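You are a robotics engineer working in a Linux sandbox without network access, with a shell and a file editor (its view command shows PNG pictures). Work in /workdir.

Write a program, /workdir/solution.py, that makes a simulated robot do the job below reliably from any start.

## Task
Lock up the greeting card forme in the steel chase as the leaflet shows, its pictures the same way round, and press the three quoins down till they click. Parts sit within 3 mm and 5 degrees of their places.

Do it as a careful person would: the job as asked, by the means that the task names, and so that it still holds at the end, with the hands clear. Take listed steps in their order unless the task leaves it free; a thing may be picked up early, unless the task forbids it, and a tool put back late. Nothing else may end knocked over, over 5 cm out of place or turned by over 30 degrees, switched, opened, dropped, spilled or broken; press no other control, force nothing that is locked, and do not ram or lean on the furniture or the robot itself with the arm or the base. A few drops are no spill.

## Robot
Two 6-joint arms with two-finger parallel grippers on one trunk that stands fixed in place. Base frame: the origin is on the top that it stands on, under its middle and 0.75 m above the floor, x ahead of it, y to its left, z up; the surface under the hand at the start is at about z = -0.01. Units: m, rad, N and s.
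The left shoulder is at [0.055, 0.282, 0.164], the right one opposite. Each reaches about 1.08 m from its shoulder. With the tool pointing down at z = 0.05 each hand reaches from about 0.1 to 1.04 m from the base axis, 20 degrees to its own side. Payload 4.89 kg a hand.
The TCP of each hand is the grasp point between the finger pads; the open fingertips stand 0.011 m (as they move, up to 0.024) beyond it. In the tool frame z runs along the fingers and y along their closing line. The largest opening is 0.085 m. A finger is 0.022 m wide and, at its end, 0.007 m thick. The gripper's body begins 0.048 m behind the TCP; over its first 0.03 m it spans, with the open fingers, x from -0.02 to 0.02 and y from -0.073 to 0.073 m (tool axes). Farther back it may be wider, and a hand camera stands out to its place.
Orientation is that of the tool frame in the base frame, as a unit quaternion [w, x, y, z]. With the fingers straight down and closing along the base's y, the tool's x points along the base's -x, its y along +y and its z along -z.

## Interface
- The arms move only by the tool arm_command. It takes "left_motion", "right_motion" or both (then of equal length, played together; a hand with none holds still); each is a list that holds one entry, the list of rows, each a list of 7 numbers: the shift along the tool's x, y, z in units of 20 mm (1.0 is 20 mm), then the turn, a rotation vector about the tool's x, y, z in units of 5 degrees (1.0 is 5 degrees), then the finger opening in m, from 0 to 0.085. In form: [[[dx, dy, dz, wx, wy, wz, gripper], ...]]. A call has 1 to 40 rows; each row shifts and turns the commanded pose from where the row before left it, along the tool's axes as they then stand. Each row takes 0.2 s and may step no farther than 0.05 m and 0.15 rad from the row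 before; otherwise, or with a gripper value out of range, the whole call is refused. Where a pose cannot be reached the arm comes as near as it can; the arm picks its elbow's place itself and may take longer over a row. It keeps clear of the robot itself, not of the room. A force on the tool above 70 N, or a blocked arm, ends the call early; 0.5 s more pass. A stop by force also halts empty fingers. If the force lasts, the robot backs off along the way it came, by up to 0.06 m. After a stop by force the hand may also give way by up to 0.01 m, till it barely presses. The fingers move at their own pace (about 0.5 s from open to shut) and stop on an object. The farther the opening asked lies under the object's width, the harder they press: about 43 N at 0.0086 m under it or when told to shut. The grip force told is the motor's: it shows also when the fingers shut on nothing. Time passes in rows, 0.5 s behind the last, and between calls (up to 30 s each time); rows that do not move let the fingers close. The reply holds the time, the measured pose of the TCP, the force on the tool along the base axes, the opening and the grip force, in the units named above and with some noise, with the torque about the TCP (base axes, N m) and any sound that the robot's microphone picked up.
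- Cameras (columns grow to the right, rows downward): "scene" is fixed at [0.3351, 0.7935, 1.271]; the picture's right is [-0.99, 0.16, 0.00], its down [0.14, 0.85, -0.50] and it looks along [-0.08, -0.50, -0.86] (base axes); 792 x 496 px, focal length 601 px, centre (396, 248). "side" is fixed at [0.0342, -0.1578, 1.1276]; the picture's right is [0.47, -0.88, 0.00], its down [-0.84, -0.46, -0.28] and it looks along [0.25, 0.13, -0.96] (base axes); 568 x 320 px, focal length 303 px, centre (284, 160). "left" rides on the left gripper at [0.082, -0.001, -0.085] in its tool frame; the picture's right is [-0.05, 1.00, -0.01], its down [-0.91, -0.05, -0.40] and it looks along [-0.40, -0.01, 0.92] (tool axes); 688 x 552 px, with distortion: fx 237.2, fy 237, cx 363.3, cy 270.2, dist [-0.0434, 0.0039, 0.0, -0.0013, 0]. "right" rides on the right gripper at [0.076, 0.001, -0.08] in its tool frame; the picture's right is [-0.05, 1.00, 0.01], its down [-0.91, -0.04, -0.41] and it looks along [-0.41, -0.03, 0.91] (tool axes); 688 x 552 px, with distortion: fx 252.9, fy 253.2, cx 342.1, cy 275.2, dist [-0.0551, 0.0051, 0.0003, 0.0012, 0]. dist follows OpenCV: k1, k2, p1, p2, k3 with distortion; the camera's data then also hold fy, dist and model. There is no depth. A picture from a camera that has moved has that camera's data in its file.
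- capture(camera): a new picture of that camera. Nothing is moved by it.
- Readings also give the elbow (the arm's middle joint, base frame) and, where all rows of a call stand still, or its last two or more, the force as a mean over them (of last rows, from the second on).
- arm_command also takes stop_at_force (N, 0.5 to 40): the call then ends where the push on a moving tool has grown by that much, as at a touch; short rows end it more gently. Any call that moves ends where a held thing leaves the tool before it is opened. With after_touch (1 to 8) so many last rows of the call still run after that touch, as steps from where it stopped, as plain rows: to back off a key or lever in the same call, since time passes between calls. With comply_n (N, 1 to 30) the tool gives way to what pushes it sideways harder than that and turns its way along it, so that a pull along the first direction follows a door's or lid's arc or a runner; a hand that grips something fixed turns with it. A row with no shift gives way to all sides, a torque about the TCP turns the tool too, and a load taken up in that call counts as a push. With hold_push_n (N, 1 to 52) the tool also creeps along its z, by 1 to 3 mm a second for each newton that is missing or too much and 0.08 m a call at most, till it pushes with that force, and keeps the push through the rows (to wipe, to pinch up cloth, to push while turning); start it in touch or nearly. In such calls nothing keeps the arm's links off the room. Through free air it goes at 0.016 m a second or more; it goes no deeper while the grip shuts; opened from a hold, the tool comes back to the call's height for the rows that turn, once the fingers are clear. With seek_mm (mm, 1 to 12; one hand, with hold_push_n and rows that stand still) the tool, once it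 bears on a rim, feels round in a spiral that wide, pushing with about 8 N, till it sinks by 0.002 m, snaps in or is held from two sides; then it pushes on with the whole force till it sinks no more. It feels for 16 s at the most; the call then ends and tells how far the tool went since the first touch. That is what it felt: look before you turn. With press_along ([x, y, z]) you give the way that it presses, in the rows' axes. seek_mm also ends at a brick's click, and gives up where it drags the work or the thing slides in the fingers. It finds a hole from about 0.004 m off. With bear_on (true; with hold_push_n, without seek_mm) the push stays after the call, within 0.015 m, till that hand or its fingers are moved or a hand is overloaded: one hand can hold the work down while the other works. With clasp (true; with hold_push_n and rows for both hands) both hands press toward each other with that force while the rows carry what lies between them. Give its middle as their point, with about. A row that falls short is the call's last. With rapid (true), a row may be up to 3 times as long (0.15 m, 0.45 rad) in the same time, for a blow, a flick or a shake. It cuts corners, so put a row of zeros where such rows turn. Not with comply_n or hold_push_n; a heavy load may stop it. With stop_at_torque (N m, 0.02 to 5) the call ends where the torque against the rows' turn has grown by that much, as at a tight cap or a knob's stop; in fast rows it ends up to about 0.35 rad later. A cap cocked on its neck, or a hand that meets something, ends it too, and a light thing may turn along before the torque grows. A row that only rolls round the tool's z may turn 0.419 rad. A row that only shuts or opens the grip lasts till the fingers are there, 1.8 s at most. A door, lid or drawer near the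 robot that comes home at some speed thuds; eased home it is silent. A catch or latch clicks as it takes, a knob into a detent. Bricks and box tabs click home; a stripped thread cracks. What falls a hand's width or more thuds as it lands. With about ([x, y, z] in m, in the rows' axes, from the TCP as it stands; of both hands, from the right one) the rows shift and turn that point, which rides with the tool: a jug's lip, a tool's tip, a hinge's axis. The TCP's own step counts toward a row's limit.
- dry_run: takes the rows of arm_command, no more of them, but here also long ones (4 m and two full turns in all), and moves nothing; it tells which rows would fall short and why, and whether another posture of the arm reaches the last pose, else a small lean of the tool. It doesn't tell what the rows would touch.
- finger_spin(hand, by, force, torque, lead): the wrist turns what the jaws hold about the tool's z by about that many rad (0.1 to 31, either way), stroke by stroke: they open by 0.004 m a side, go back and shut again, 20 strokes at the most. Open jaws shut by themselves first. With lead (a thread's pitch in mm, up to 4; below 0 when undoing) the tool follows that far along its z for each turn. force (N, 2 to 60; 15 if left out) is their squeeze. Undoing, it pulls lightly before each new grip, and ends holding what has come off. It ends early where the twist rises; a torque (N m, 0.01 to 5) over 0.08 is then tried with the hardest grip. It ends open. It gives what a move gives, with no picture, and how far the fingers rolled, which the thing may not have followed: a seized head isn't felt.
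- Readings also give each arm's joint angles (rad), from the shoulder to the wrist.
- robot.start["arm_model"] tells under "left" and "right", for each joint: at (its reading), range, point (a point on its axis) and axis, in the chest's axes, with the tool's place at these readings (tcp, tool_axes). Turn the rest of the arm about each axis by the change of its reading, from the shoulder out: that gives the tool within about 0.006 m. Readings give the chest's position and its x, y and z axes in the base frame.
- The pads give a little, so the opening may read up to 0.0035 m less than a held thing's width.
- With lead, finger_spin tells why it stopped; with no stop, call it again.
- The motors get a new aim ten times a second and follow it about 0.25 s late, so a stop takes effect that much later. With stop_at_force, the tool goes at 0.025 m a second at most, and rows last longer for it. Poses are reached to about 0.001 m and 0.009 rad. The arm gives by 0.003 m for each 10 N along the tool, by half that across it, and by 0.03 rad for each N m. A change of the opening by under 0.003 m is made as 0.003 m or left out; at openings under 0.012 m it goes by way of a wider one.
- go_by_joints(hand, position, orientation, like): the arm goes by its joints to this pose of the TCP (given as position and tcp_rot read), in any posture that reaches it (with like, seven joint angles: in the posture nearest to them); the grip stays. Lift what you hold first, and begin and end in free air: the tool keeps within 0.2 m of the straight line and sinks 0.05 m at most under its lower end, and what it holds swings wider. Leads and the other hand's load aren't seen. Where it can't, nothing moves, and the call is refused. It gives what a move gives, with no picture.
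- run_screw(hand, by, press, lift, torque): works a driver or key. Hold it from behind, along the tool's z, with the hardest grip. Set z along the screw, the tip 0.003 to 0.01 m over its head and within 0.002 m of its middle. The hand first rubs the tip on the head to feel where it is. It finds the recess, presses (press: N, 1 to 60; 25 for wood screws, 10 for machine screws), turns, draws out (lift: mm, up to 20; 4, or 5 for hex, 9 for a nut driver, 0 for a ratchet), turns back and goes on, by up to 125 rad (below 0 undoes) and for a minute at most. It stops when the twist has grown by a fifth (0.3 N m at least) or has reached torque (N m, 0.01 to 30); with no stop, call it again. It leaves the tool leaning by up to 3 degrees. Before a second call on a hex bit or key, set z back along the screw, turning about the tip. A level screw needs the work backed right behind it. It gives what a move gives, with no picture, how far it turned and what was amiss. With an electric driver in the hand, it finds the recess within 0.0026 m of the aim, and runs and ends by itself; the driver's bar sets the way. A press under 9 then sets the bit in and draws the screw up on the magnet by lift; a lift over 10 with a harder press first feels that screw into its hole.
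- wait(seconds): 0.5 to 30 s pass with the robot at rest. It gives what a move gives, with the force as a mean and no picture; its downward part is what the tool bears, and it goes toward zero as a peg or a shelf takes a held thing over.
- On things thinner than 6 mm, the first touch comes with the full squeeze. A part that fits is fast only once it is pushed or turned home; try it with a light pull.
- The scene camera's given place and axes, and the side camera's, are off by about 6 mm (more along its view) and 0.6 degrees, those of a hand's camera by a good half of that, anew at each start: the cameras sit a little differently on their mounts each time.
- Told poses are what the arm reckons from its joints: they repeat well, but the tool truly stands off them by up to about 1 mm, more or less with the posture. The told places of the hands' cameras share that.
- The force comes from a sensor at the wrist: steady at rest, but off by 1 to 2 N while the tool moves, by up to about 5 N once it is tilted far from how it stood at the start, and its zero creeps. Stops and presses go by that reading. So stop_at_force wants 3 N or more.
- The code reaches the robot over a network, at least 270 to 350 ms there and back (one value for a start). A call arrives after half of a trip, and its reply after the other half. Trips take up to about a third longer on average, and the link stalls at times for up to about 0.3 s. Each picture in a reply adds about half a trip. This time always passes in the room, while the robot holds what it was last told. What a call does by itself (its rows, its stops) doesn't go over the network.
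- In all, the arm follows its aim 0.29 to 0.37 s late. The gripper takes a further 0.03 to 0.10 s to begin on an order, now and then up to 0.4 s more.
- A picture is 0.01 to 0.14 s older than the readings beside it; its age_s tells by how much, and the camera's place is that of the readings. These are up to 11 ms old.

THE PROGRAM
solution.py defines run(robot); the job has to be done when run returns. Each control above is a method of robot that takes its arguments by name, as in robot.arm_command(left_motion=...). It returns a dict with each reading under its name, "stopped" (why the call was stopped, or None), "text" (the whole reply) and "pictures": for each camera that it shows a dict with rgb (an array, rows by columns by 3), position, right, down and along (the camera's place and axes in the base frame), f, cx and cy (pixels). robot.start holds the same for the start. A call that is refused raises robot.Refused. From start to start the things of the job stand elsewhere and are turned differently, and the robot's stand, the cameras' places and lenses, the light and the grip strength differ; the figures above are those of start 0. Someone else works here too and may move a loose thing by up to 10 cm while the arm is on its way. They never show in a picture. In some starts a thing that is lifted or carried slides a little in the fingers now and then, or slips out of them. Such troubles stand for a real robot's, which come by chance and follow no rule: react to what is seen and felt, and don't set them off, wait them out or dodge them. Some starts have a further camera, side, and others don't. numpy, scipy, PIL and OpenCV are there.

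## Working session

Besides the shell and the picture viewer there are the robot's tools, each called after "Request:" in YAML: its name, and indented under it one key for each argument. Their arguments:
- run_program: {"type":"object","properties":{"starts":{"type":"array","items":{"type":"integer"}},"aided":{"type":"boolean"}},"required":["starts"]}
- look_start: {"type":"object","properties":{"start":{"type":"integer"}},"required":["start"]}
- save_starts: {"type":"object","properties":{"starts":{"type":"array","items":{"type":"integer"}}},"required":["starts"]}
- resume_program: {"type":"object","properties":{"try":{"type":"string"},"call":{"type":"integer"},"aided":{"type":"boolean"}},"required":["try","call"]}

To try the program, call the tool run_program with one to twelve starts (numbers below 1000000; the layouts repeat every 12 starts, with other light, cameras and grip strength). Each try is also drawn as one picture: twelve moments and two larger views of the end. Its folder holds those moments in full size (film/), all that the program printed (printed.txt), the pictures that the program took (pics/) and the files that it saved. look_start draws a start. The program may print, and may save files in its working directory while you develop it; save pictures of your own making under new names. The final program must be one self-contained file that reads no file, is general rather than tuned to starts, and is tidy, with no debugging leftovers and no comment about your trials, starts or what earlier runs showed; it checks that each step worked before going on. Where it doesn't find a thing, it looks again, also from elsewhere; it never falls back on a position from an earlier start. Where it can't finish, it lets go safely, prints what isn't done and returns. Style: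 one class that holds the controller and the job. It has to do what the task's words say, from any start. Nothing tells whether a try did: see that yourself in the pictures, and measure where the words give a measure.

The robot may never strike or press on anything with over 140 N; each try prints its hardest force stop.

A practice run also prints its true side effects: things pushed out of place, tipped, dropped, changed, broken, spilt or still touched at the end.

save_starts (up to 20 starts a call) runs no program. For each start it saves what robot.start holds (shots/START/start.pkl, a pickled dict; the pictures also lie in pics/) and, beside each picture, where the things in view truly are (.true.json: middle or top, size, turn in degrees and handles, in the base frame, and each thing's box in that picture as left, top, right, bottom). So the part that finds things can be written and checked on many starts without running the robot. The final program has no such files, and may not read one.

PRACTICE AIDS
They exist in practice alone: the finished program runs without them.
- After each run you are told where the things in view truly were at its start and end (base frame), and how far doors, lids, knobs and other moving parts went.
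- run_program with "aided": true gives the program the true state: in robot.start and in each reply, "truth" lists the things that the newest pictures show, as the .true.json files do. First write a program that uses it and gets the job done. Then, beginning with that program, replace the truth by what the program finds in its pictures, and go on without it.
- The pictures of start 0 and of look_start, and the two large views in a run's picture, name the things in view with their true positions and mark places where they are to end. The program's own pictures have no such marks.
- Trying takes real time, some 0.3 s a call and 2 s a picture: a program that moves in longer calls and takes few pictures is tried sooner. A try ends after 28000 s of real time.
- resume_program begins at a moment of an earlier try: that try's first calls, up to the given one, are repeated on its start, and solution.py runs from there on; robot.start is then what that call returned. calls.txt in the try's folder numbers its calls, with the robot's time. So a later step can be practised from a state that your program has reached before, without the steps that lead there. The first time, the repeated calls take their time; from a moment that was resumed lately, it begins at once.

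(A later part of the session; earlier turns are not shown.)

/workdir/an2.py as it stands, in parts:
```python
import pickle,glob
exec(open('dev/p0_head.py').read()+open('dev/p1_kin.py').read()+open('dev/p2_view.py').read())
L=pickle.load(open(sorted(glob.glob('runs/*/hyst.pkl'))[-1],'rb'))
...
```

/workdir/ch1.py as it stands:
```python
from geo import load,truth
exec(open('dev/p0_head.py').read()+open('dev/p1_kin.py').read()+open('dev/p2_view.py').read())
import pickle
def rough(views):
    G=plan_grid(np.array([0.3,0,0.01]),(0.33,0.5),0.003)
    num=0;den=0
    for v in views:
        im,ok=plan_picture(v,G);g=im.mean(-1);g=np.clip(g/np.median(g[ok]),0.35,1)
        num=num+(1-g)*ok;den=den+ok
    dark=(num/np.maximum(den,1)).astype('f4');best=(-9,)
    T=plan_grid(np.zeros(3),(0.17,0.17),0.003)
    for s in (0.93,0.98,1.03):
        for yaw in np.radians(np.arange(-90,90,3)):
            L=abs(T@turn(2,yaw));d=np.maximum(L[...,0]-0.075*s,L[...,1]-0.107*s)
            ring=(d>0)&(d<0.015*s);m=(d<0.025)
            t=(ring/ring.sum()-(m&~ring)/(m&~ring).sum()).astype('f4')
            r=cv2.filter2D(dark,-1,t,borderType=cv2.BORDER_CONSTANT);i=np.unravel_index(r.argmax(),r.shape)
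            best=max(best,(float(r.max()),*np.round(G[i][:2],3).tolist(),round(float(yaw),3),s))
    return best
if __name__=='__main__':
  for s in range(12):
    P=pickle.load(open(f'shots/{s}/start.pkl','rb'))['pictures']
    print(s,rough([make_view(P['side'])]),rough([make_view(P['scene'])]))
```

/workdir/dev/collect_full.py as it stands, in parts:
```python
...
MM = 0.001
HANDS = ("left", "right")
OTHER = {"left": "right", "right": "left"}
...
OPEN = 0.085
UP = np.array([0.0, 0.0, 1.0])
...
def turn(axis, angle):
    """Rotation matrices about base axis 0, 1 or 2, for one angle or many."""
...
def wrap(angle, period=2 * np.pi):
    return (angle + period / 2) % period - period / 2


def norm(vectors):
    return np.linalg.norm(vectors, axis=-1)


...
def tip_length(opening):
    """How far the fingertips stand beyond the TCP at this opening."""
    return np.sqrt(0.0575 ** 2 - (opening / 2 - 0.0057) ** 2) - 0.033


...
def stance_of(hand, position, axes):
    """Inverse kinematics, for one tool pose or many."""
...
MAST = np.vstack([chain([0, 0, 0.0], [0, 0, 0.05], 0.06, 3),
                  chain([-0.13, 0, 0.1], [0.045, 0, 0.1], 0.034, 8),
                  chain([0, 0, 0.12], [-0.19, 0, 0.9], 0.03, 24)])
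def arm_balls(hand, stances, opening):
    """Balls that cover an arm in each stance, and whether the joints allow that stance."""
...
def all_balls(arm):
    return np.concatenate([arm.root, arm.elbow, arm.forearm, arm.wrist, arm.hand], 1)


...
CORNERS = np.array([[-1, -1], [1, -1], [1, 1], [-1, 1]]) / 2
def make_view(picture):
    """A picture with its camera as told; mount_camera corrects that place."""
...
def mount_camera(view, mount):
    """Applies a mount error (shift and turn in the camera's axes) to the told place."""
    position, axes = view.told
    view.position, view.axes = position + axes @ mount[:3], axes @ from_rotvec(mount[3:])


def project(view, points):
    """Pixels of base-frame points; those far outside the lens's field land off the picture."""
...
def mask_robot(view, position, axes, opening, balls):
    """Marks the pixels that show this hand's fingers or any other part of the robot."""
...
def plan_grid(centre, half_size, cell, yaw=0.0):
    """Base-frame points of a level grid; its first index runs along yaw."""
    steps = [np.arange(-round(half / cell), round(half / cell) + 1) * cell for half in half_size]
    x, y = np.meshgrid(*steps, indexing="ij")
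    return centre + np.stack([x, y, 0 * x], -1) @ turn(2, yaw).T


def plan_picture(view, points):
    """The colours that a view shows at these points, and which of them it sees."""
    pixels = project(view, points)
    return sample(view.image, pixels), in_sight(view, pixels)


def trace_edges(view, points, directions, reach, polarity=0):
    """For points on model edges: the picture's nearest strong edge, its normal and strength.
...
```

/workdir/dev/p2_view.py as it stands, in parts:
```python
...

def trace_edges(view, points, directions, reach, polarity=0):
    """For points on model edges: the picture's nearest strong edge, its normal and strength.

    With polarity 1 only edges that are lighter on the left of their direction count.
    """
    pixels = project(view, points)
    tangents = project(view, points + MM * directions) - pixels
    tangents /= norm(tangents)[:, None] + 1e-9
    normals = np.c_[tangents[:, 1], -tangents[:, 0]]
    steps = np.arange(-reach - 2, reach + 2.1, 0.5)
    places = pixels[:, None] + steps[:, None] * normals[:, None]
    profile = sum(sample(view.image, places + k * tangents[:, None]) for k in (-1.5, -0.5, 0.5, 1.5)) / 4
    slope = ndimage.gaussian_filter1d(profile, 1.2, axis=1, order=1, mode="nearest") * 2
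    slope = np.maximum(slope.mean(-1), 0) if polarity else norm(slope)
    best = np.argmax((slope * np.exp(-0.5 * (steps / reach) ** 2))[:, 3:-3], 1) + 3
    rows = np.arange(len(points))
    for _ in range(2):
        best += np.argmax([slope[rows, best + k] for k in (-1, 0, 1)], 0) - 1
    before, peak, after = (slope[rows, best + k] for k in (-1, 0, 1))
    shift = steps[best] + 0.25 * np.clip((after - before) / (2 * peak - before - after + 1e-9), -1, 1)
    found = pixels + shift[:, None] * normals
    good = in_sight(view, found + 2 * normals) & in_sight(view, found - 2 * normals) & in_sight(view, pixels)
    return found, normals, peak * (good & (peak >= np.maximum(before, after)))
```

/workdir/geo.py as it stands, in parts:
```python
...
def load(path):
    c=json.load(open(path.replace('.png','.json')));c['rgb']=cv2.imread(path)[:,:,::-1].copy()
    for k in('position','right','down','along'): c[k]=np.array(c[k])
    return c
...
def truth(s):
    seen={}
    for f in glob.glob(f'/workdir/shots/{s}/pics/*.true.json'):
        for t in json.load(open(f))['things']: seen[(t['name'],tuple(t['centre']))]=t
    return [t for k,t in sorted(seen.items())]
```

```bash
cd /workdir; cat > ds.py <<'E'
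import pickle,glob,os,sys
from geo import truth
for _f in sorted(glob.glob('/workdir/dev/p[0-5]*.py')): exec(compile(open(_f).read(),_f,'exec'))
def st_pose(st,h):
    w,x,y,z=st[h+'_tcp_rot'];return np.array(st[h+'_position']),Rotation.from_quat([x,y,z,w]).as_matrix()
def to_view(l):
    p=dict(l['pic']);p['rgb']=cv2.imdecode(p['rgb'],1);v=make_view(p);h=l['hand'];st=l['state']
    if h in HANDS:
        o=OTHER[h];me=arm_balls(h,stance_of(h,*st_pose(st,h))[None],OPEN);ot=arm_balls(o,stance_of(o,*st_pose(st,o))[None],OPEN)
        mask_robot(v,*st_pose(st,h),st[h+'_opening'],np.vstack([MAST,me.root[0],all_balls(ot)[0]]))
    v.hand=h;v.tag=l['tag'];v.log=l
    return v
def dataset(s,tags=None):
    L=pickle.load(open(f'/workdir/runs/008_start{s}/data.pkl','rb'))
    return [to_view(l) for l in L if 'pic' in l and (tags is None or l['tag'] in tags)],{l['hand']:l['p'][2]-tip_length(0.016) for l in L if l['tag']=='touch'}
def true_scale(s): return [t for t in truth(s) if t['name']=='long wooden stick'][0]['size'][0]/0.168
E
cat > ch2.py <<'E'
from ds import *
from ch1 import rough
def edges(d):
    a,b,w,h=d;P=[];D=[];N=[];kind=[]
    t=np.linspace(0.06,0.94,24)[:,None]
    for k,(size,z,sg) in enumerate((((a,b),h,-1),((a+2*w,b+2*w),h,1),((a,b),0,-1))):
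        C=np.c_[CORNERS*size,np.full(4,z)]
        for i in range(4):
            p,q=C[i],C[(i+1)%4];u=(q-p)/norm(q-p)
            P.append(p+(q-p)*t);D.append(u+0*t);N.append(sg*np.cross(u,UP)+0*t);kind+=[k]*len(t)
    return np.vstack(P),np.vstack(D),np.vstack(N),np.array(kind)
for s in range(12):
    V,touch=dataset(s,('calib','low'));sc=true_scale(s)
    for h in HANDS:
        vs=[v for v in V if v.hand==h];r=rough(vs)
        x=np.r_[r[1],r[2],touch[h],r[3],0.150*sc,0.214*sc,0.015*sc,0.015*sc,np.zeros(6)]
        for it,reach in enumerate((14,8,4,3,2,2)):
            P,D,N,kind=edges(x[4:8]);R=turn(2,x[3]);W=x[:3]+P@R.T;obs=[]
            for v in vs:
                mount_camera(v,x[8:]);to=v.position-W;facing=((N@R.T)*to).sum(1)/to[:,2]
                use=np.where(kind==2,facing>0.15,(facing<-0.03)|((facing>0.4)&(it>2)))
                f,n,k=trace_edges(v,W[use],(D@R.T)[use],reach);ok=k>0.01
                obs.append((v,np.flatnonzero(use)[ok],f[ok],n[ok]))
            def res(x):
                W=x[:3]+edges(x[4:8])[0]@turn(2,x[3]).T;o=[]
                for v,i,f,n in obs: mount_camera(v,x[8:]);o.append(((project(v,W[i])-f)*n).sum(1))
                return np.concatenate(o+[x[8:]/0.004])
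            sol=least_squares(res,x,loss='cauchy',f_scale=reach/5,x_scale=0.001);x=sol.x
        print(s,h[0],f'sc{sc:.3f}',np.round(x[:2]*1000,1),f'z-touch {(x[2]-touch[h])*1000:.1f} t{(touch[h]-truth(s)[0]["foot_top_z"][0])*1000:.1f}',round(np.degrees(x[3]),2),np.round(x[4:8]/sc*1000,1),np.round(x[8:]*1000,1),round(np.median(abs(sol.fun)),2))
E
python3 ch2.py
```

```text
0 l sc1.024 [305.1 -15.9] z-touch 0.0 t5.2 8.08 [149.1 213.4  13.9  14.3] [-3.   1.7 -6.6 -0.3  0.2  1.6] 0.19
0 r sc1.024 [304.7 -15.9] z-touch 0.1 t5.3 8.12 [148.6 212.8  13.7  14.8] [-1.8  1.   9.6  1.5  2.4  3.6] 0.16
1 l sc0.958 [ 229.5 -131.4] z-touch 0.5 t4.6 -14.51 [148.6 212.7  13.8  14.8] [ 0.5 -0.9 -2.3 -4.1  6.4  1.8] 0.18
1 r sc0.958 [ 229.4 -131. ] z-touch -0.1 t5.0 -14.53 [148.8 213.1  13.8  14.7] [ 0.9  1.7  4.3 -4.1 -0.9  1.5] 0.14
2 l sc0.964 [276.8 -11.6] z-touch 0.4 t4.6 6.09 [148.4 212.6  13.6  15.1] [-0.8 -1.2 -1.6 -2.6 -7.9  1.2] 0.18
2 r sc0.964 [276.8 -12.9] z-touch -0.6 t4.3 6.16 [148.9 213.2  13.8  14.9] [-2.6  0.6  7.4 -3.9  3.2  0.3] 0.17
3 l sc0.958 [ 282.7 -132.7] z-touch 0.2 t4.7 -1.27 [148.2 212.1  13.8  14.3] [ 1.3 -1.2  8.7 -4.2 -0.3  0.2] 0.14
3 r sc0.958 [ 283.  -132.4] z-touch -0.5 t4.9 -1.03 [148.4 212.6  13.8  14.7] [-0.8  1.7 -1.2  1.8  0.5 -0.5] 0.15
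4 l sc0.994 [299.8  88.7] z-touch 0.0 t4.7 -11.77 [148.5 212.5  13.7  14.9] [ 1.7  0.6 -0.6 -1.1 -0.1  3.8] 0.12
4 r sc0.994 [299.7  88.7] z-touch -0.3 t4.8 -11.94 [148.3 212.3  13.7  14.9] [-2.   1.9 -3.3  0.4 -1.8 -0.1] 0.16
5 l sc0.929 [297.1 -62.6] z-touch 0.6 t4.4 -7.34 [149.1 221.2  14.   14.6] [-0.5  2.5 -5.   2.6 -0.3 -5.6] 0.2
5 r sc0.929 [297.3 -65.8] z-touch 0.2 t4.3 -7.72 [148.7 213.   13.8  14.7] [  0.4   3.3  -1.8 -10.    0.8   6.2] 0.16
6 l sc0.946 [305.8 -54.5] z-touch 0.2 t3.8 3.26 [148.1 212.1  13.8  14.5] [ 0.  -3.2  4.9 -9.6  0.3 12.6] 0.16
6 r sc0.946 [305.8 -54.2] z-touch 0.5 t3.9 3.49 [148.1 212.1  13.8  14.6] [-3.1  4.4  0.2  0.8 -8.1  5.5] 0.15
7 l sc0.994 [260.7 -54.1] z-touch -0.2 t4.9 -0.59 [148.4 212.4  13.8  14.8] [ -0.8  -1.7   6.9 -10.6  -3.1  -0.5] 0.16
7 r sc0.994 [260.8 -54.1] z-touch 0.4 t5.0 -0.42 [148.6 212.9  13.8  14.5] [-0.9  4.5 -0.5 -1.   5.4 -8.9] 0.13
8 l sc0.964 [ 284.4 -148.9] z-touch -0.1 t5.7 5.49 [149.  213.   13.9  14.5] [ 4.5  2.1  2.5 -1.1  4.7 -4.1] 0.19
8 r sc0.964 [ 282.9 -148.4] z-touch -0.1 t4.8 5.42 [148.3 212.2  13.8  14.4] [ 1.8  5.  10.   2.8  6.5  0.2] 0.14
9 l sc0.988 [294.  -40.8] z-touch 0.5 t5.3 -0.71 [148.6 212.5  13.7  14.7] [  0.9  -1.6 -10.2  -3.8  -0.   -1.2] 0.13
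9 r sc0.988 [294.5 -41. ] z-touch -0.4 t5.5 -0.48 [148.3 212.2  13.7  14.8] [-2.4  2.4 -2.2 -2.5 12.2 -3.4] 0.14
10 l sc1.030 [276.8  46.7] z-touch -0.3 t5.3 1.92 [148.3 212.2  13.8  14.5] [ 4.8  1.  -2.9 -4.4  0.4 -2.9] 0.17
10 r sc1.030 [277.2  46.8] z-touch 0.2 t5.2 1.52 [148.3 212.2  13.9  14.3] [ 0.4  1.6  1.1 -4.4  4.1  8.5] 0.16
11 l sc0.958 [ 297.5 -124.2] z-touch -0.3 t5.9 6.57 [148.6 212.7  13.7  15. ] [-3.5 -2.3 -3.4 -6.4  1.3 -1.9] 0.15
11 r sc0.958 [ 297.  -123.6] z-touch -0.9 t4.9 6.47 [148.6 212.7  13.7  14.8] [-0.2  0.4  0.2 -0.3 -2.6  1.8] 0.14
```

```bash
cd /workdir; cat > dev/p3_chase.py <<'E'
# ---------------------------------------------------------------- the chase
# Chase frame: origin in the middle of its bed, x toward the leaflet's top, y to its left.
# Its measures, and those of the parts, are multiplied by a scale that is found on the spot.

BED = np.array([148, 212]) * MM
RIM_WIDTH, RIM_HEIGHT, BED_THICKNESS = 14 * MM, 14.8 * MM, 5 * MM


def spot_chase(views):
    """Rough place of the dark frame with a light bed, and how well it fits."""
    cell = 3 * MM
    grid = plan_grid(np.array([0.32, 0, 0.014]), (0.34, 0.55), cell)
    total, count = 0, 0
    for view in views:
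        image, seen = plan_picture(view, grid)
        grey = image.mean(-1)
        total = total + (1 - np.clip(grey / np.median(grey[seen]), 0.45, 1)) * seen
        count = count + seen
    dark = (total / np.maximum(count, 1)).astype(np.float32)
    patch = plan_grid(np.zeros(3), (0.18, 0.18), cell)
    best = Record(score=-1)
    for scale, yaw in itertools.product(np.arange(0.88, 1.13, 0.04), np.radians(np.arange(-90, 90, 3))):
        local = (patch @ turn(2, yaw))[..., :2]
        beyond = np.concatenate([local, -local], -1) - np.tile(BED, 2) * scale / 2
        out, bar = beyond.max(-1), beyond.argmax(-1)
        rim = (out > 0) & (out < RIM_WIDTH * scale)
        beside = (out > -0.03) & (out < 0.026) & ~rim
        bars = [cv2.filter2D(dark, -1, np.float32(a / a.sum() - b / b.sum()), borderType=cv2.BORDER_CONSTANT)
                for a, b in ((rim & (bar == k), beside & (bar == k)) for k in range(4))]
        score = (np.mean(bars, 0) + np.min(bars, 0)) / 2
        if score.max() > best.score:
            centre = grid.reshape(-1, 3)[score.argmax()] - RIM_HEIGHT * UP
            best = Record(score=score.max(), centre=centre, yaw=yaw, scale=scale)
    return best


def chase_edges():
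    """Points on the chase's edges, their directions, the adjoining wall's normal, and which are low."""
    share = np.linspace(0.06, 0.94, 24)[:, None]
    rows = []
    for size, height, outward in ((BED, RIM_HEIGHT, -1), (BED + 2 * RIM_WIDTH, RIM_HEIGHT, 1), (BED, 0, -1)):
        corners = np.c_[CORNERS * size, np.full(4, height)]
        for a, b in zip(corners, np.roll(corners, -1, 0)):
            along = (b - a) / norm(b - a) + 0 * share
            rows.append([a + (b - a) * share, along, outward * np.cross(along, UP)])
    points, directions, normals = np.concatenate(rows, 1)
    return points, directions, normals, points[:, 2] == 0


def fit_chase(views, chase, mount=None):
    """Fits the chase to its edges in the views; with no mount given, the camera's mount too."""
    points, directions, normals, low = chase_edges()
    values = np.r_[chase.centre, chase.yaw, chase.scale, np.zeros(6) if mount is None else mount]
    first = values.copy()
    slack = np.r_[0.05, 0.05, 0.02, 0.3, 0.2, 0.003, 0.003, 0.006, 0.006, 0.006, 0.006]
    if mount is not None:
        slack[[2, 4, 5, 6, 7, 8, 9, 10]] = 1e-6

    def misfit(values):
        placed = values[:3] + values[4] * points @ turn(2, values[3]).T
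        errors = []
        for view, index, found, normal in traces:
            mount_camera(view, values[5:])
            errors.append(((project(view, placed[index]) - found) * normal).sum(1))
        return np.concatenate(errors + [(values - first) / slack])

    for reach in (16, 12, 8, 5, 3, 2, 2):
        axes = turn(2, values[3])
        placed = values[:3] + values[4] * points @ axes.T
        traces = []
        for view in views:
            mount_camera(view, values[5:])
            sight = view.position - placed
            facing = (normals @ axes.T * sight).sum(1) / sight[:, 2]
            index = np.flatnonzero(np.where(low, facing > 0.15, (facing < -0.03) | (facing > 0.4) & (reach < 4)))
            found, normal, strength = trace_edges(view, placed[index], directions[index] @ axes.T, reach)
            good = strength > 0.01
            traces.append((view, index[good], found[good], normal[good]))
        fit = least_squares(misfit, values, loss="cauchy" if reach < 10 else "soft_l1",
                            f_scale=reach / 5, x_scale=slack)
        values = fit.x
    errors = abs(misfit(values))
    return Record(centre=values[:3], yaw=values[3], scale=values[4], mount=values[5:],
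                  score=(errors < 0.8).mean() * (len(errors) > 60 * len(views)))


E
cat > ch3.py <<'E'
from ds import *
import time
C={}
for s in range(12):
    V,touch=dataset(s,('calib','survey'));sc=true_scale(s)
    for h in HANDS:
        t=time.time();r=spot_chase([v for v in V if v.hand==h and v.tag=='survey'][1:2])
        c=fit_chase([v for v in V if v.hand==h and v.tag=='calib'],r);C[s,h]=c
        print(s,h[0],round(r.score,2),np.round((r.centre-c.centre)*1000),np.round(c.centre*1000,1),round((c.centre[2]-touch[h])*1000,1),round(np.degrees(c.yaw),2),round(c.scale,4),round(c.scale/sc,4),round(c.score,2),round(time.time()-t,1))
pickle.dump(C,open('chases.pkl','wb'))
for n in sorted({t['name'] for t in truth(0)}):
    A=np.array([np.array([t for t in truth(s) if t['name']==n][0]['size'])*1000 for s in range(12)]);S=np.array([(C[s,'left'].scale+C[s,'right'].scale)/2 for s in range(12)])[:,None]
    print(n,np.round(((A-.5)/S).max(0),2),np.round(((A+.5)/S).min(0),2))
E
python3 ch3.py
cat > ch4.py <<'E'
from ds import *
C=pickle.load(open('chases.pkl','rb'));rows=[]
for s,h in((4,'left'),(7,'right')):
    V,_=dataset(s,('calib',));c=C[s,h];ims=[]
    for v in V:
        if v.hand!=h: continue
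        mount_camera(v,c.mount)
        G=plan_grid(np.zeros(3),(0.09,0.12),0.0004)+[0,0,0.006]
        im=plan_picture(v,c.centre+c.scale*G@turn(2,c.yaw).T)[0][::-1,::-1].copy()
        for k in range(-100,101,20): cv2.line(im,(int(300-k/.4),425),(int(300-k/.4),450),(1,1,0));cv2.line(im,(580,int(225-k/.4)),(600,int(225-k/.4)),(1,1,0))
        ims.append(im)
    rows.append(np.hstack([ims[0],ims[1],ims[3]]))
cv2.imwrite('pics/a.png',np.vstack(rows)[:,:,::-1]*255)
E
python3 ch4.py
```

```text
0 l 0.2 [-0. 13.  4.] [305.1 -15.9  -5.2] -0.5 8.12 1.0264 1.0025 0.95 6.4
0 r 0.17 [-3. -5.  4.] [304.7 -16.   -4.7] -0.1 8.29 1.0235 0.9997 0.94 6.6
1 l 0.29 [1. 2. 3.] [ 229.5 -131.4   -4. ] 0.3 -14.52 0.9596 1.0013 0.96 6.4
1 r 0.27 [-2. -1.  4.] [ 229.4 -131.    -4.3] -0.4 -14.69 0.9638 1.0057 0.96 6.5
2 l 0.27 [1. 6. 1.] [276.8 -11.6  -1.4] -0.1 5.63 0.9633 0.9989 0.91 6.4
2 r 0.26 [-5. -2.  2.] [277.  -12.8  -2.3] -0.7 5.89 0.9722 1.0082 0.95 6.5
3 l 0.3 [-2.  4.  1.] [ 282.7 -132.6   -1.5] -0.2 -1.4 0.9576 0.9992 0.96 6.6
3 r 0.27 [-2.  0.  1.] [ 283.  -132.5   -1.7] -0.6 -0.92 0.9616 1.0034 0.96 6.7
4 l 0.27 [-1. -2. -3.] [299.8  88.7   2.6] -0.1 -11.88 0.9944 1.0004 0.96 6.9
4 r 0.27 [-1. -8. -3.] [299.6  88.6   2.5] -0.3 -11.42 0.9943 1.0003 0.96 6.6
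5 l 0.16 [ 1. 12. 18.] [295.2 -66.1 -18.5] -19.0 -7.64 1.1211 1.2073 0.68 6.8
5 r 0.07 [-2. -6. -2.] [301.  -72.4   1.3] 1.0 -7.36 0.8719 0.939 0.66 6.7
6 l 0.29 [-1.  3.  5.] [306.  -54.4  -5.4] -0.2 3.73 0.9434 0.9968 0.94 6.7
6 r 0.27 [-4.  0.  4.] [305.8 -54.2  -4.8] 0.2 3.63 0.9496 1.0033 0.96 6.8
7 l 0.19 [-4.  9.  5.] [260.8 -54.1  -5.5] -0.5 -0.01 0.9929 0.9988 0.95 6.8
7 r 0.12 [-1. -9.  4.] [260.8 -54.   -4.9] 0.0 -0.72 1.0024 1.0084 0.96 6.7
8 l 0.27 [-3.  8.  2.] [ 284.4 -148.8   -2.6] -0.3 5.64 0.967 1.0028 0.93 6.7
8 r 0.18 [-5. -5.  3.] [ 283.  -148.4   -3.7] -0.5 5.64 0.9659 1.0017 0.96 6.6
9 l 0.29 [5. 8. 3.] [294.  -40.8  -3.4] 0.2 -0.55 0.9897 1.0016 0.95 6.6
9 r 0.27 [-1. -7.  3.] [294.3 -41.   -4. ] -0.5 -0.2 0.9889 1.0008 0.96 6.5
10 l 0.12 [ 1. -2. -2.] [276.9  46.7   1.7] -0.7 2.17 1.0322 1.0024 0.94 6.2
10 r 0.13 [ -0. -12.  19.] [278.4  45.1 -19.9] -22.2 1.54 1.2188 1.1836 0.67 6.7
11 l 0.27 [ 1. 10. -0.] [ 297.5 -124.2   -0.3] -0.2 6.47 0.9651 1.0071 0.95 6.8
11 r 0.28 [-1.  1.  1.] [ 296.9 -123.6   -2.2] -1.1 6.69 0.9615 1.0033 0.95 6.5
big brass die [63.86 47.77 23.28] [59.08 43.98 21.77]
black quad [23.63 23.63 19.03] [21.77 21.77 18.21]
blue spring quoin [27.42 39.93 19.14] [25.32 36.87 18.21]
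copper lantern die [35.7  47.77 23.28] [33.32 43.98 21.77]
dark side stick [ 15.67 119.52  16.68] [ 14.66 109.73  16.44]
green spacer [15.67 47.77 19.03] [14.66 43.98 18.21]
long brass die [95.71 23.63 23.28] [88.41 21.77 21.77]
long wooden stick [167.46  15.67  16.68] [154.15  14.66  16.44]
red spring quoin [49.78 27.42 19.14] [46.65 25.32 18.21]
small coin die [23.63 23.63 23.28] [21.77 21.77 21.77][ WARN:0@1.126] global loadsave.cpp:1063 imwrite_ Unsupported depth image for selected encoder is fallbacked to CV_8U.
```

View /workdir/pics/a.png

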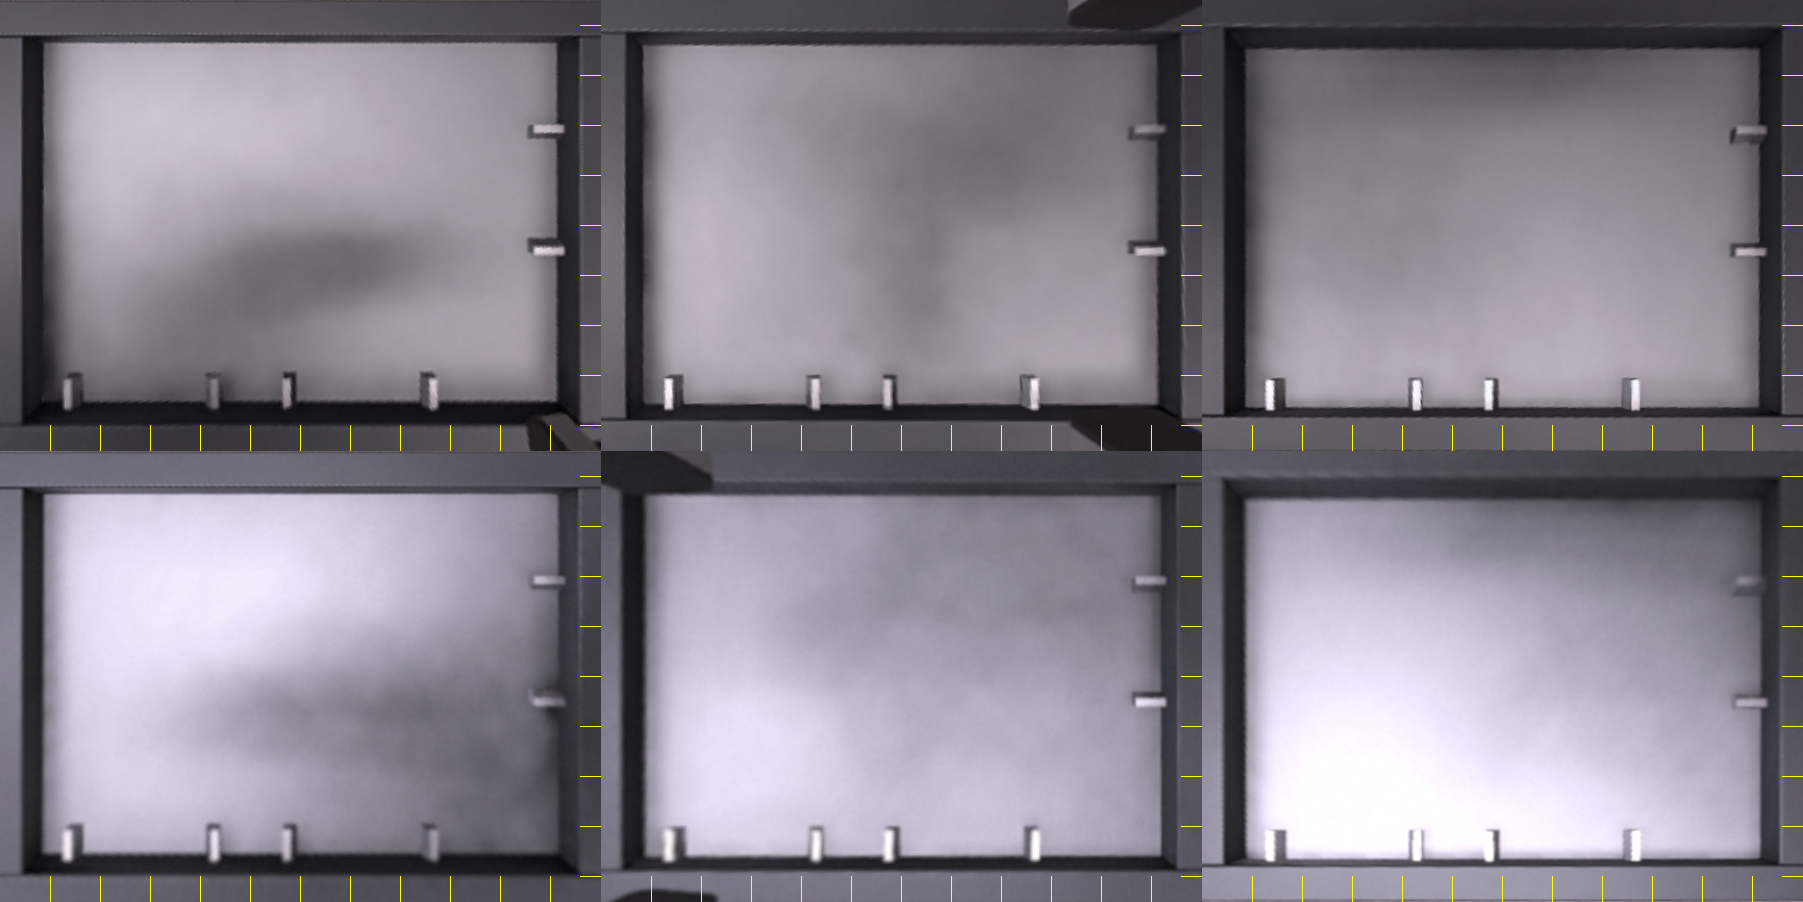

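```bash
cd /workdir; cat > show.py <<'E'
from ds import *
def tile(ims,cols,out='pics/a.png',sc=1):
    ims=[np.clip(i*255,0,255).astype('u1') if i.dtype!=np.uint8 else i for i in ims]
    ims=[cv2.resize(i,None,fx=sc,fy=sc,interpolation=cv2.INTER_AREA if sc<1 else cv2.INTER_CUBIC) for i in ims]
    H=max(i.shape[0] for i in ims);W=max(i.shape[1] for i in ims)
    ims=[cv2.copyMakeBorder(i,0,H-i.shape[0],0,W-i.shape[1],0) for i in ims]
    while len(ims)%cols: ims.append(ims[0]*0)
    cv2.imwrite(out,np.vstack([np.hstack(ims[i:i+cols]) for i in range(0,len(ims),cols)])[:,:,::-1])
def masked(v):
    i=v.image.copy();e=cv2.morphologyEx(v.clear,cv2.MORPH_GRADIENT,np.ones((2,2),'u1'));i[e>0]=(1,0,1);return i[:440]
E
python3 -c "
from show import *
a=[v for v in dataset(5,('survey','calib'))[0] if v.hand=='right'];b=[v for v in dataset(10,('survey','calib'))[0] if v.hand=='right']
tile([masked(v) for v in a[:6]+b[:3]],3,sc=0.9)"
```

```text
(no output)
```

View /workdir/pics/a.png

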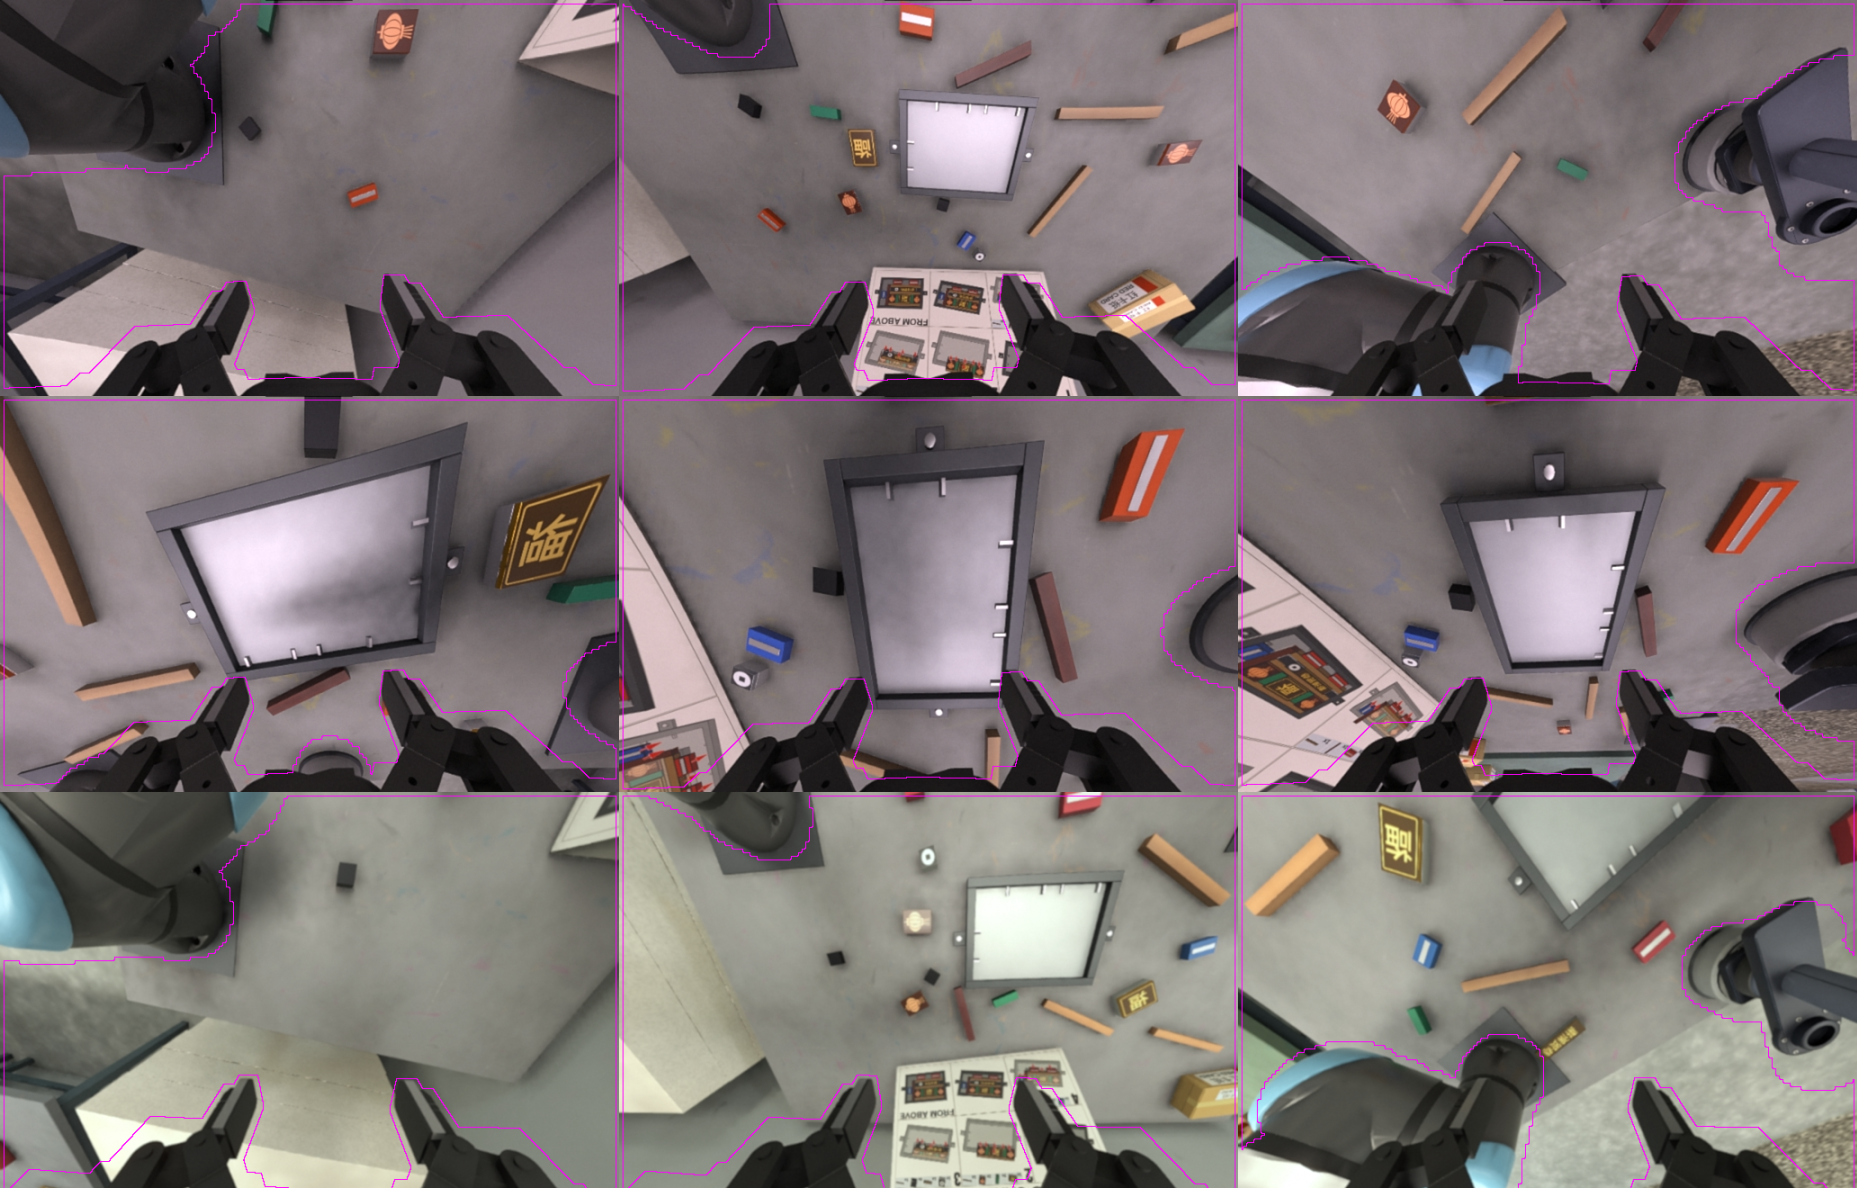

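```bash
cd /workdir; python3 - <<'E'
s=open('dev/p3_chase.py').read()
s=s.replace("total = total + (1 - np.clip(grey / np.median(grey[seen]), 0.45, 1)) * seen","total = total - np.log(np.clip(grey / np.median(grey[seen]), 0.45, 1.5)) * seen")
s=s.replace("cell = 3 * MM\n    grid = plan_grid(np.array([0.32","cell = 4 * MM\n    grid = plan_grid(np.array([0.32")
s=s.replace("""            index = np.flatnonzero(np.where(low, facing > 0.15, (facing < -0.03) | (facing > 0.4) & (reach < 4)))
            found, normal, strength = trace_edges(view, placed[index], directions[index] @ axes.T, reach)
""","""            outline = np.where(low, facing > 0.15, facing < -0.03)
            index = np.flatnonzero(outline | (facing > 0.4) if reach < 4 else outline & inner)
            found, normal, strength = trace_edges(view, placed[index], directions[index] @ axes.T,
                                                  reach, lighter_left=reach >= 4)
""")
s=s.replace("    points, directions, normals, low = chase_edges()\n","    points, directions, normals = chase_edges()\n    low, inner = points[:, 2] == 0, (points * normals).sum(1) < 0\n")
s=s.replace("""    points, directions, normals = np.concatenate(rows, 1)
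    return points, directions, normals, points[:, 2] == 0""","    return np.concatenate(rows, 1)").replace("their directions, the adjoining wall's normal, and which are low.","their directions and the normals of the adjoining walls.")
s=s.replace("(16, 12, 8, 5, 3, 2, 2)","(24, 14, 8, 5, 2.5, 2, 2)")
open('dev/p3_chase.py','w').write(s)
s=open('dev/p2_view.py').read()
s=s.replace("reach, polarity=0)","reach, lighter_left=False)").replace("With polarity 1 only","With lighter_left only").replace("if polarity else","if lighter_left else")
open('dev/p2_view.py','w').write(s)
E
python3 ch3.py | cut -c1-110 | awk 'NR>10 && NR<13 || NR>20'
cat > col.py <<'E'
from show import *
C=pickle.load(open('chases.pkl','rb'));S={};F={}
for s in range(12):
    V,_=dataset(s,('calib','survey','close'));T=truth(s)
    for v in V:
        c=C[s,v.hand];mount_camera(v,c.mount)
        im,ok=plan_picture(v,plan_grid(np.array([0.3,0,0]),(0.2,0.55),0.005));tab=np.median(im[ok],0)
        for t in T:
            R=turn(2,np.radians(t['yaw']));ce=np.array(t['centre']);ce[2]=t['foot_top_z'][1]
            P=ce+(plan_grid(np.zeros(3),(0.35,0.35),0.05)*t['size'])@R.T;im,ok=plan_picture(v,P);d=norm(ce-v.position)
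            if ok.all() and d<0.5 and (v.position-ce)[2]/d>0.6:
                im=im.reshape(-1,3)/tab;o=np.argsort(im.sum(1))
                S.setdefault(t['name'],[]).append([im[o[20:60]].mean(0),im[o[-40:-10]].mean(0)])
                if 'die' in t['name'] and d<0.24:
                    im,ok=plan_picture(v,ce+c.scale*plan_grid(np.zeros(3),(0.055,0.03),0.0004)@R.T)
                    F.setdefault(t['name'],[]).append(np.swapaxes(im,0,1)[::-1])
for n,a in S.items():
    a=np.array(a,'f4');hsv=cv2.cvtColor(a,cv2.COLOR_RGB2HSV);hsv[...,0]=wrap(hsv[...,0]-100,360)+100
    print(n,len(a))
    for k in (0,1) if 'die' in n or 'quoin' in n else (0,): print('    ',*[np.round(np.percentile(hsv[:,k,j],[1,10,50,90,99]),2 if j else 0) for j in range(3)])
tile([i for n in F for i in F[n][::max(1,len(F[n])//7)][:7]],7)
E
python3 col.py
```

```text
5 l 0.37 [-0. 10. -2.] [296.5 -66.1   1.1] 0.6 -7.66 0.9393 1.0115 0.91 4.2
5 r 0.23 [-5. -6. -1.] [297.2 -65.8   0.3] -0.0 -7.49 0.9342 1.0061 0.92 4.2
10 l 0.38 [-1. -3. -2.] [276.9  46.7   1.7] -0.7 2.17 1.0322 1.0023 0.94 4.3
10 r 0.4 [ -5. -11.  -3.] [277.2  46.8   1.9] -0.3 1.44 1.0286 0.9989 0.96 4.4
11 l 0.43 [ 2.  8. -0.] [ 297.5 -124.2   -0.3] -0.2 6.47 0.9652 1.0071 0.95 4.4
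11 r 0.47 [-1. -0.  1.] [ 296.9 -123.6   -2.2] -1.1 6.69 0.9615 1.0033 0.95 4.3
big brass die [63.86 47.77 23.28] [63.52 47.5  23.36]
black quad [23.63 23.63 19.03] [23.75 23.75 19.12]
blue spring quoin [27.42 39.93 19.14] [27.51 39.97 19.2 ]
copper lantern die [35.7  47.77 23.28] [35.76 47.5  23.36]
dark side stick [ 15.67 119.52  16.98] [ 16.01 119.78  17.05]
green spacer [15.67 47.77 19.03] [16.01 47.5  19.12]
long brass die [95.72 23.63 23.28] [95.54 23.75 23.36]
long wooden stick [167.46  15.67  16.98] [167.06  16.01  17.05]
red spring quoin [49.98 27.42 19.14] [50.04 27.51 19.2 ]
small coin die [23.63 23.63 23.28] [23.75 23.75 23.36]
dark side stick 79
     [-7. -2.  3. 14. 16.] [0.2  0.27 0.36 0.44 0.52] [0.37 0.49 0.68 0.83 0.92]
long wooden stick 143
     [23. 25. 30. 36. 39.] [0.27 0.3  0.38 0.45 0.51] [0.73 0.88 1.14 1.38 1.53]
green spacer 172
     [138. 140. 147. 156. 160.] [0.38 0.43 0.51 0.58 0.65] [0.58 0.69 0.9  1.1  1.3 ]
red spring quoin 132
     [-10.  -7.   4.  10.  14.] [0.45 0.52 0.69 0.79 0.83] [0.67 0.94 1.23 1.54 1.73]
     [-75. -56.  68. 263. 274.] [0.01 0.02 0.05 0.1  0.15] [0.72 0.89 1.25 1.78 2.15]
small coin die 67
     [166. 190. 226. 247. 254.] [0.02 0.03 0.06 0.08 0.12] [0.46 0.62 0.89 1.24 1.47]
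     [ 88. 184. 226. 250. 256.] [0.01 0.03 0.06 0.13 0.14] [1.09 1.45 1.68 2.06 2.29]
big brass die 59
     [24. 26. 32. 37. 39.] [0.19 0.35 0.5  0.64 0.71] [0.34 0.47 0.6  0.77 1.06]
     [37. 39. 46. 54. 61.] [0.25 0.37 0.47 0.54 0.58] [1.02 1.31 1.5  1.92 2.04]
black quad 172
     [199. 215. 232. 244. 267.] [0.03 0.07 0.09 0.12 0.14] [0.16 0.21 0.28 0.45 0.56]
copper lantern die 162
     [-3.  3. 16. 22. 24.] [0.13 0.24 0.43 0.63 0.72] [0.37 0.45 0.63 0.88 1.25]
     [14. 18. 27. 32. 58.] [0.21 0.28 0.44 0.54 0.57] [1.08 1.28 1.57 1.81 2.07]
long brass die 64
     [29. 31. 38. 43. 44.] [0.19 0.32 0.51 0.67 0.69] [0.46 0.58 0.73 0.99 1.23]
     [37. 39. 46. 51. 59.] [0.18 0.28 0.43 0.52 0.57] [1.02 1.16 1.43 1.67 1.99]
blue spring quoin 86
     [213. 215. 218. 225. 227.] [0.45 0.53 0.64 0.72 0.77] [0.64 0.91 1.19 1.48 1.62]
     [-15. 187. 224. 241. 277.] [0.01 0.03 0.06 0.12 0.17] [0.82 0.96 1.29 1.71 1.93]
```

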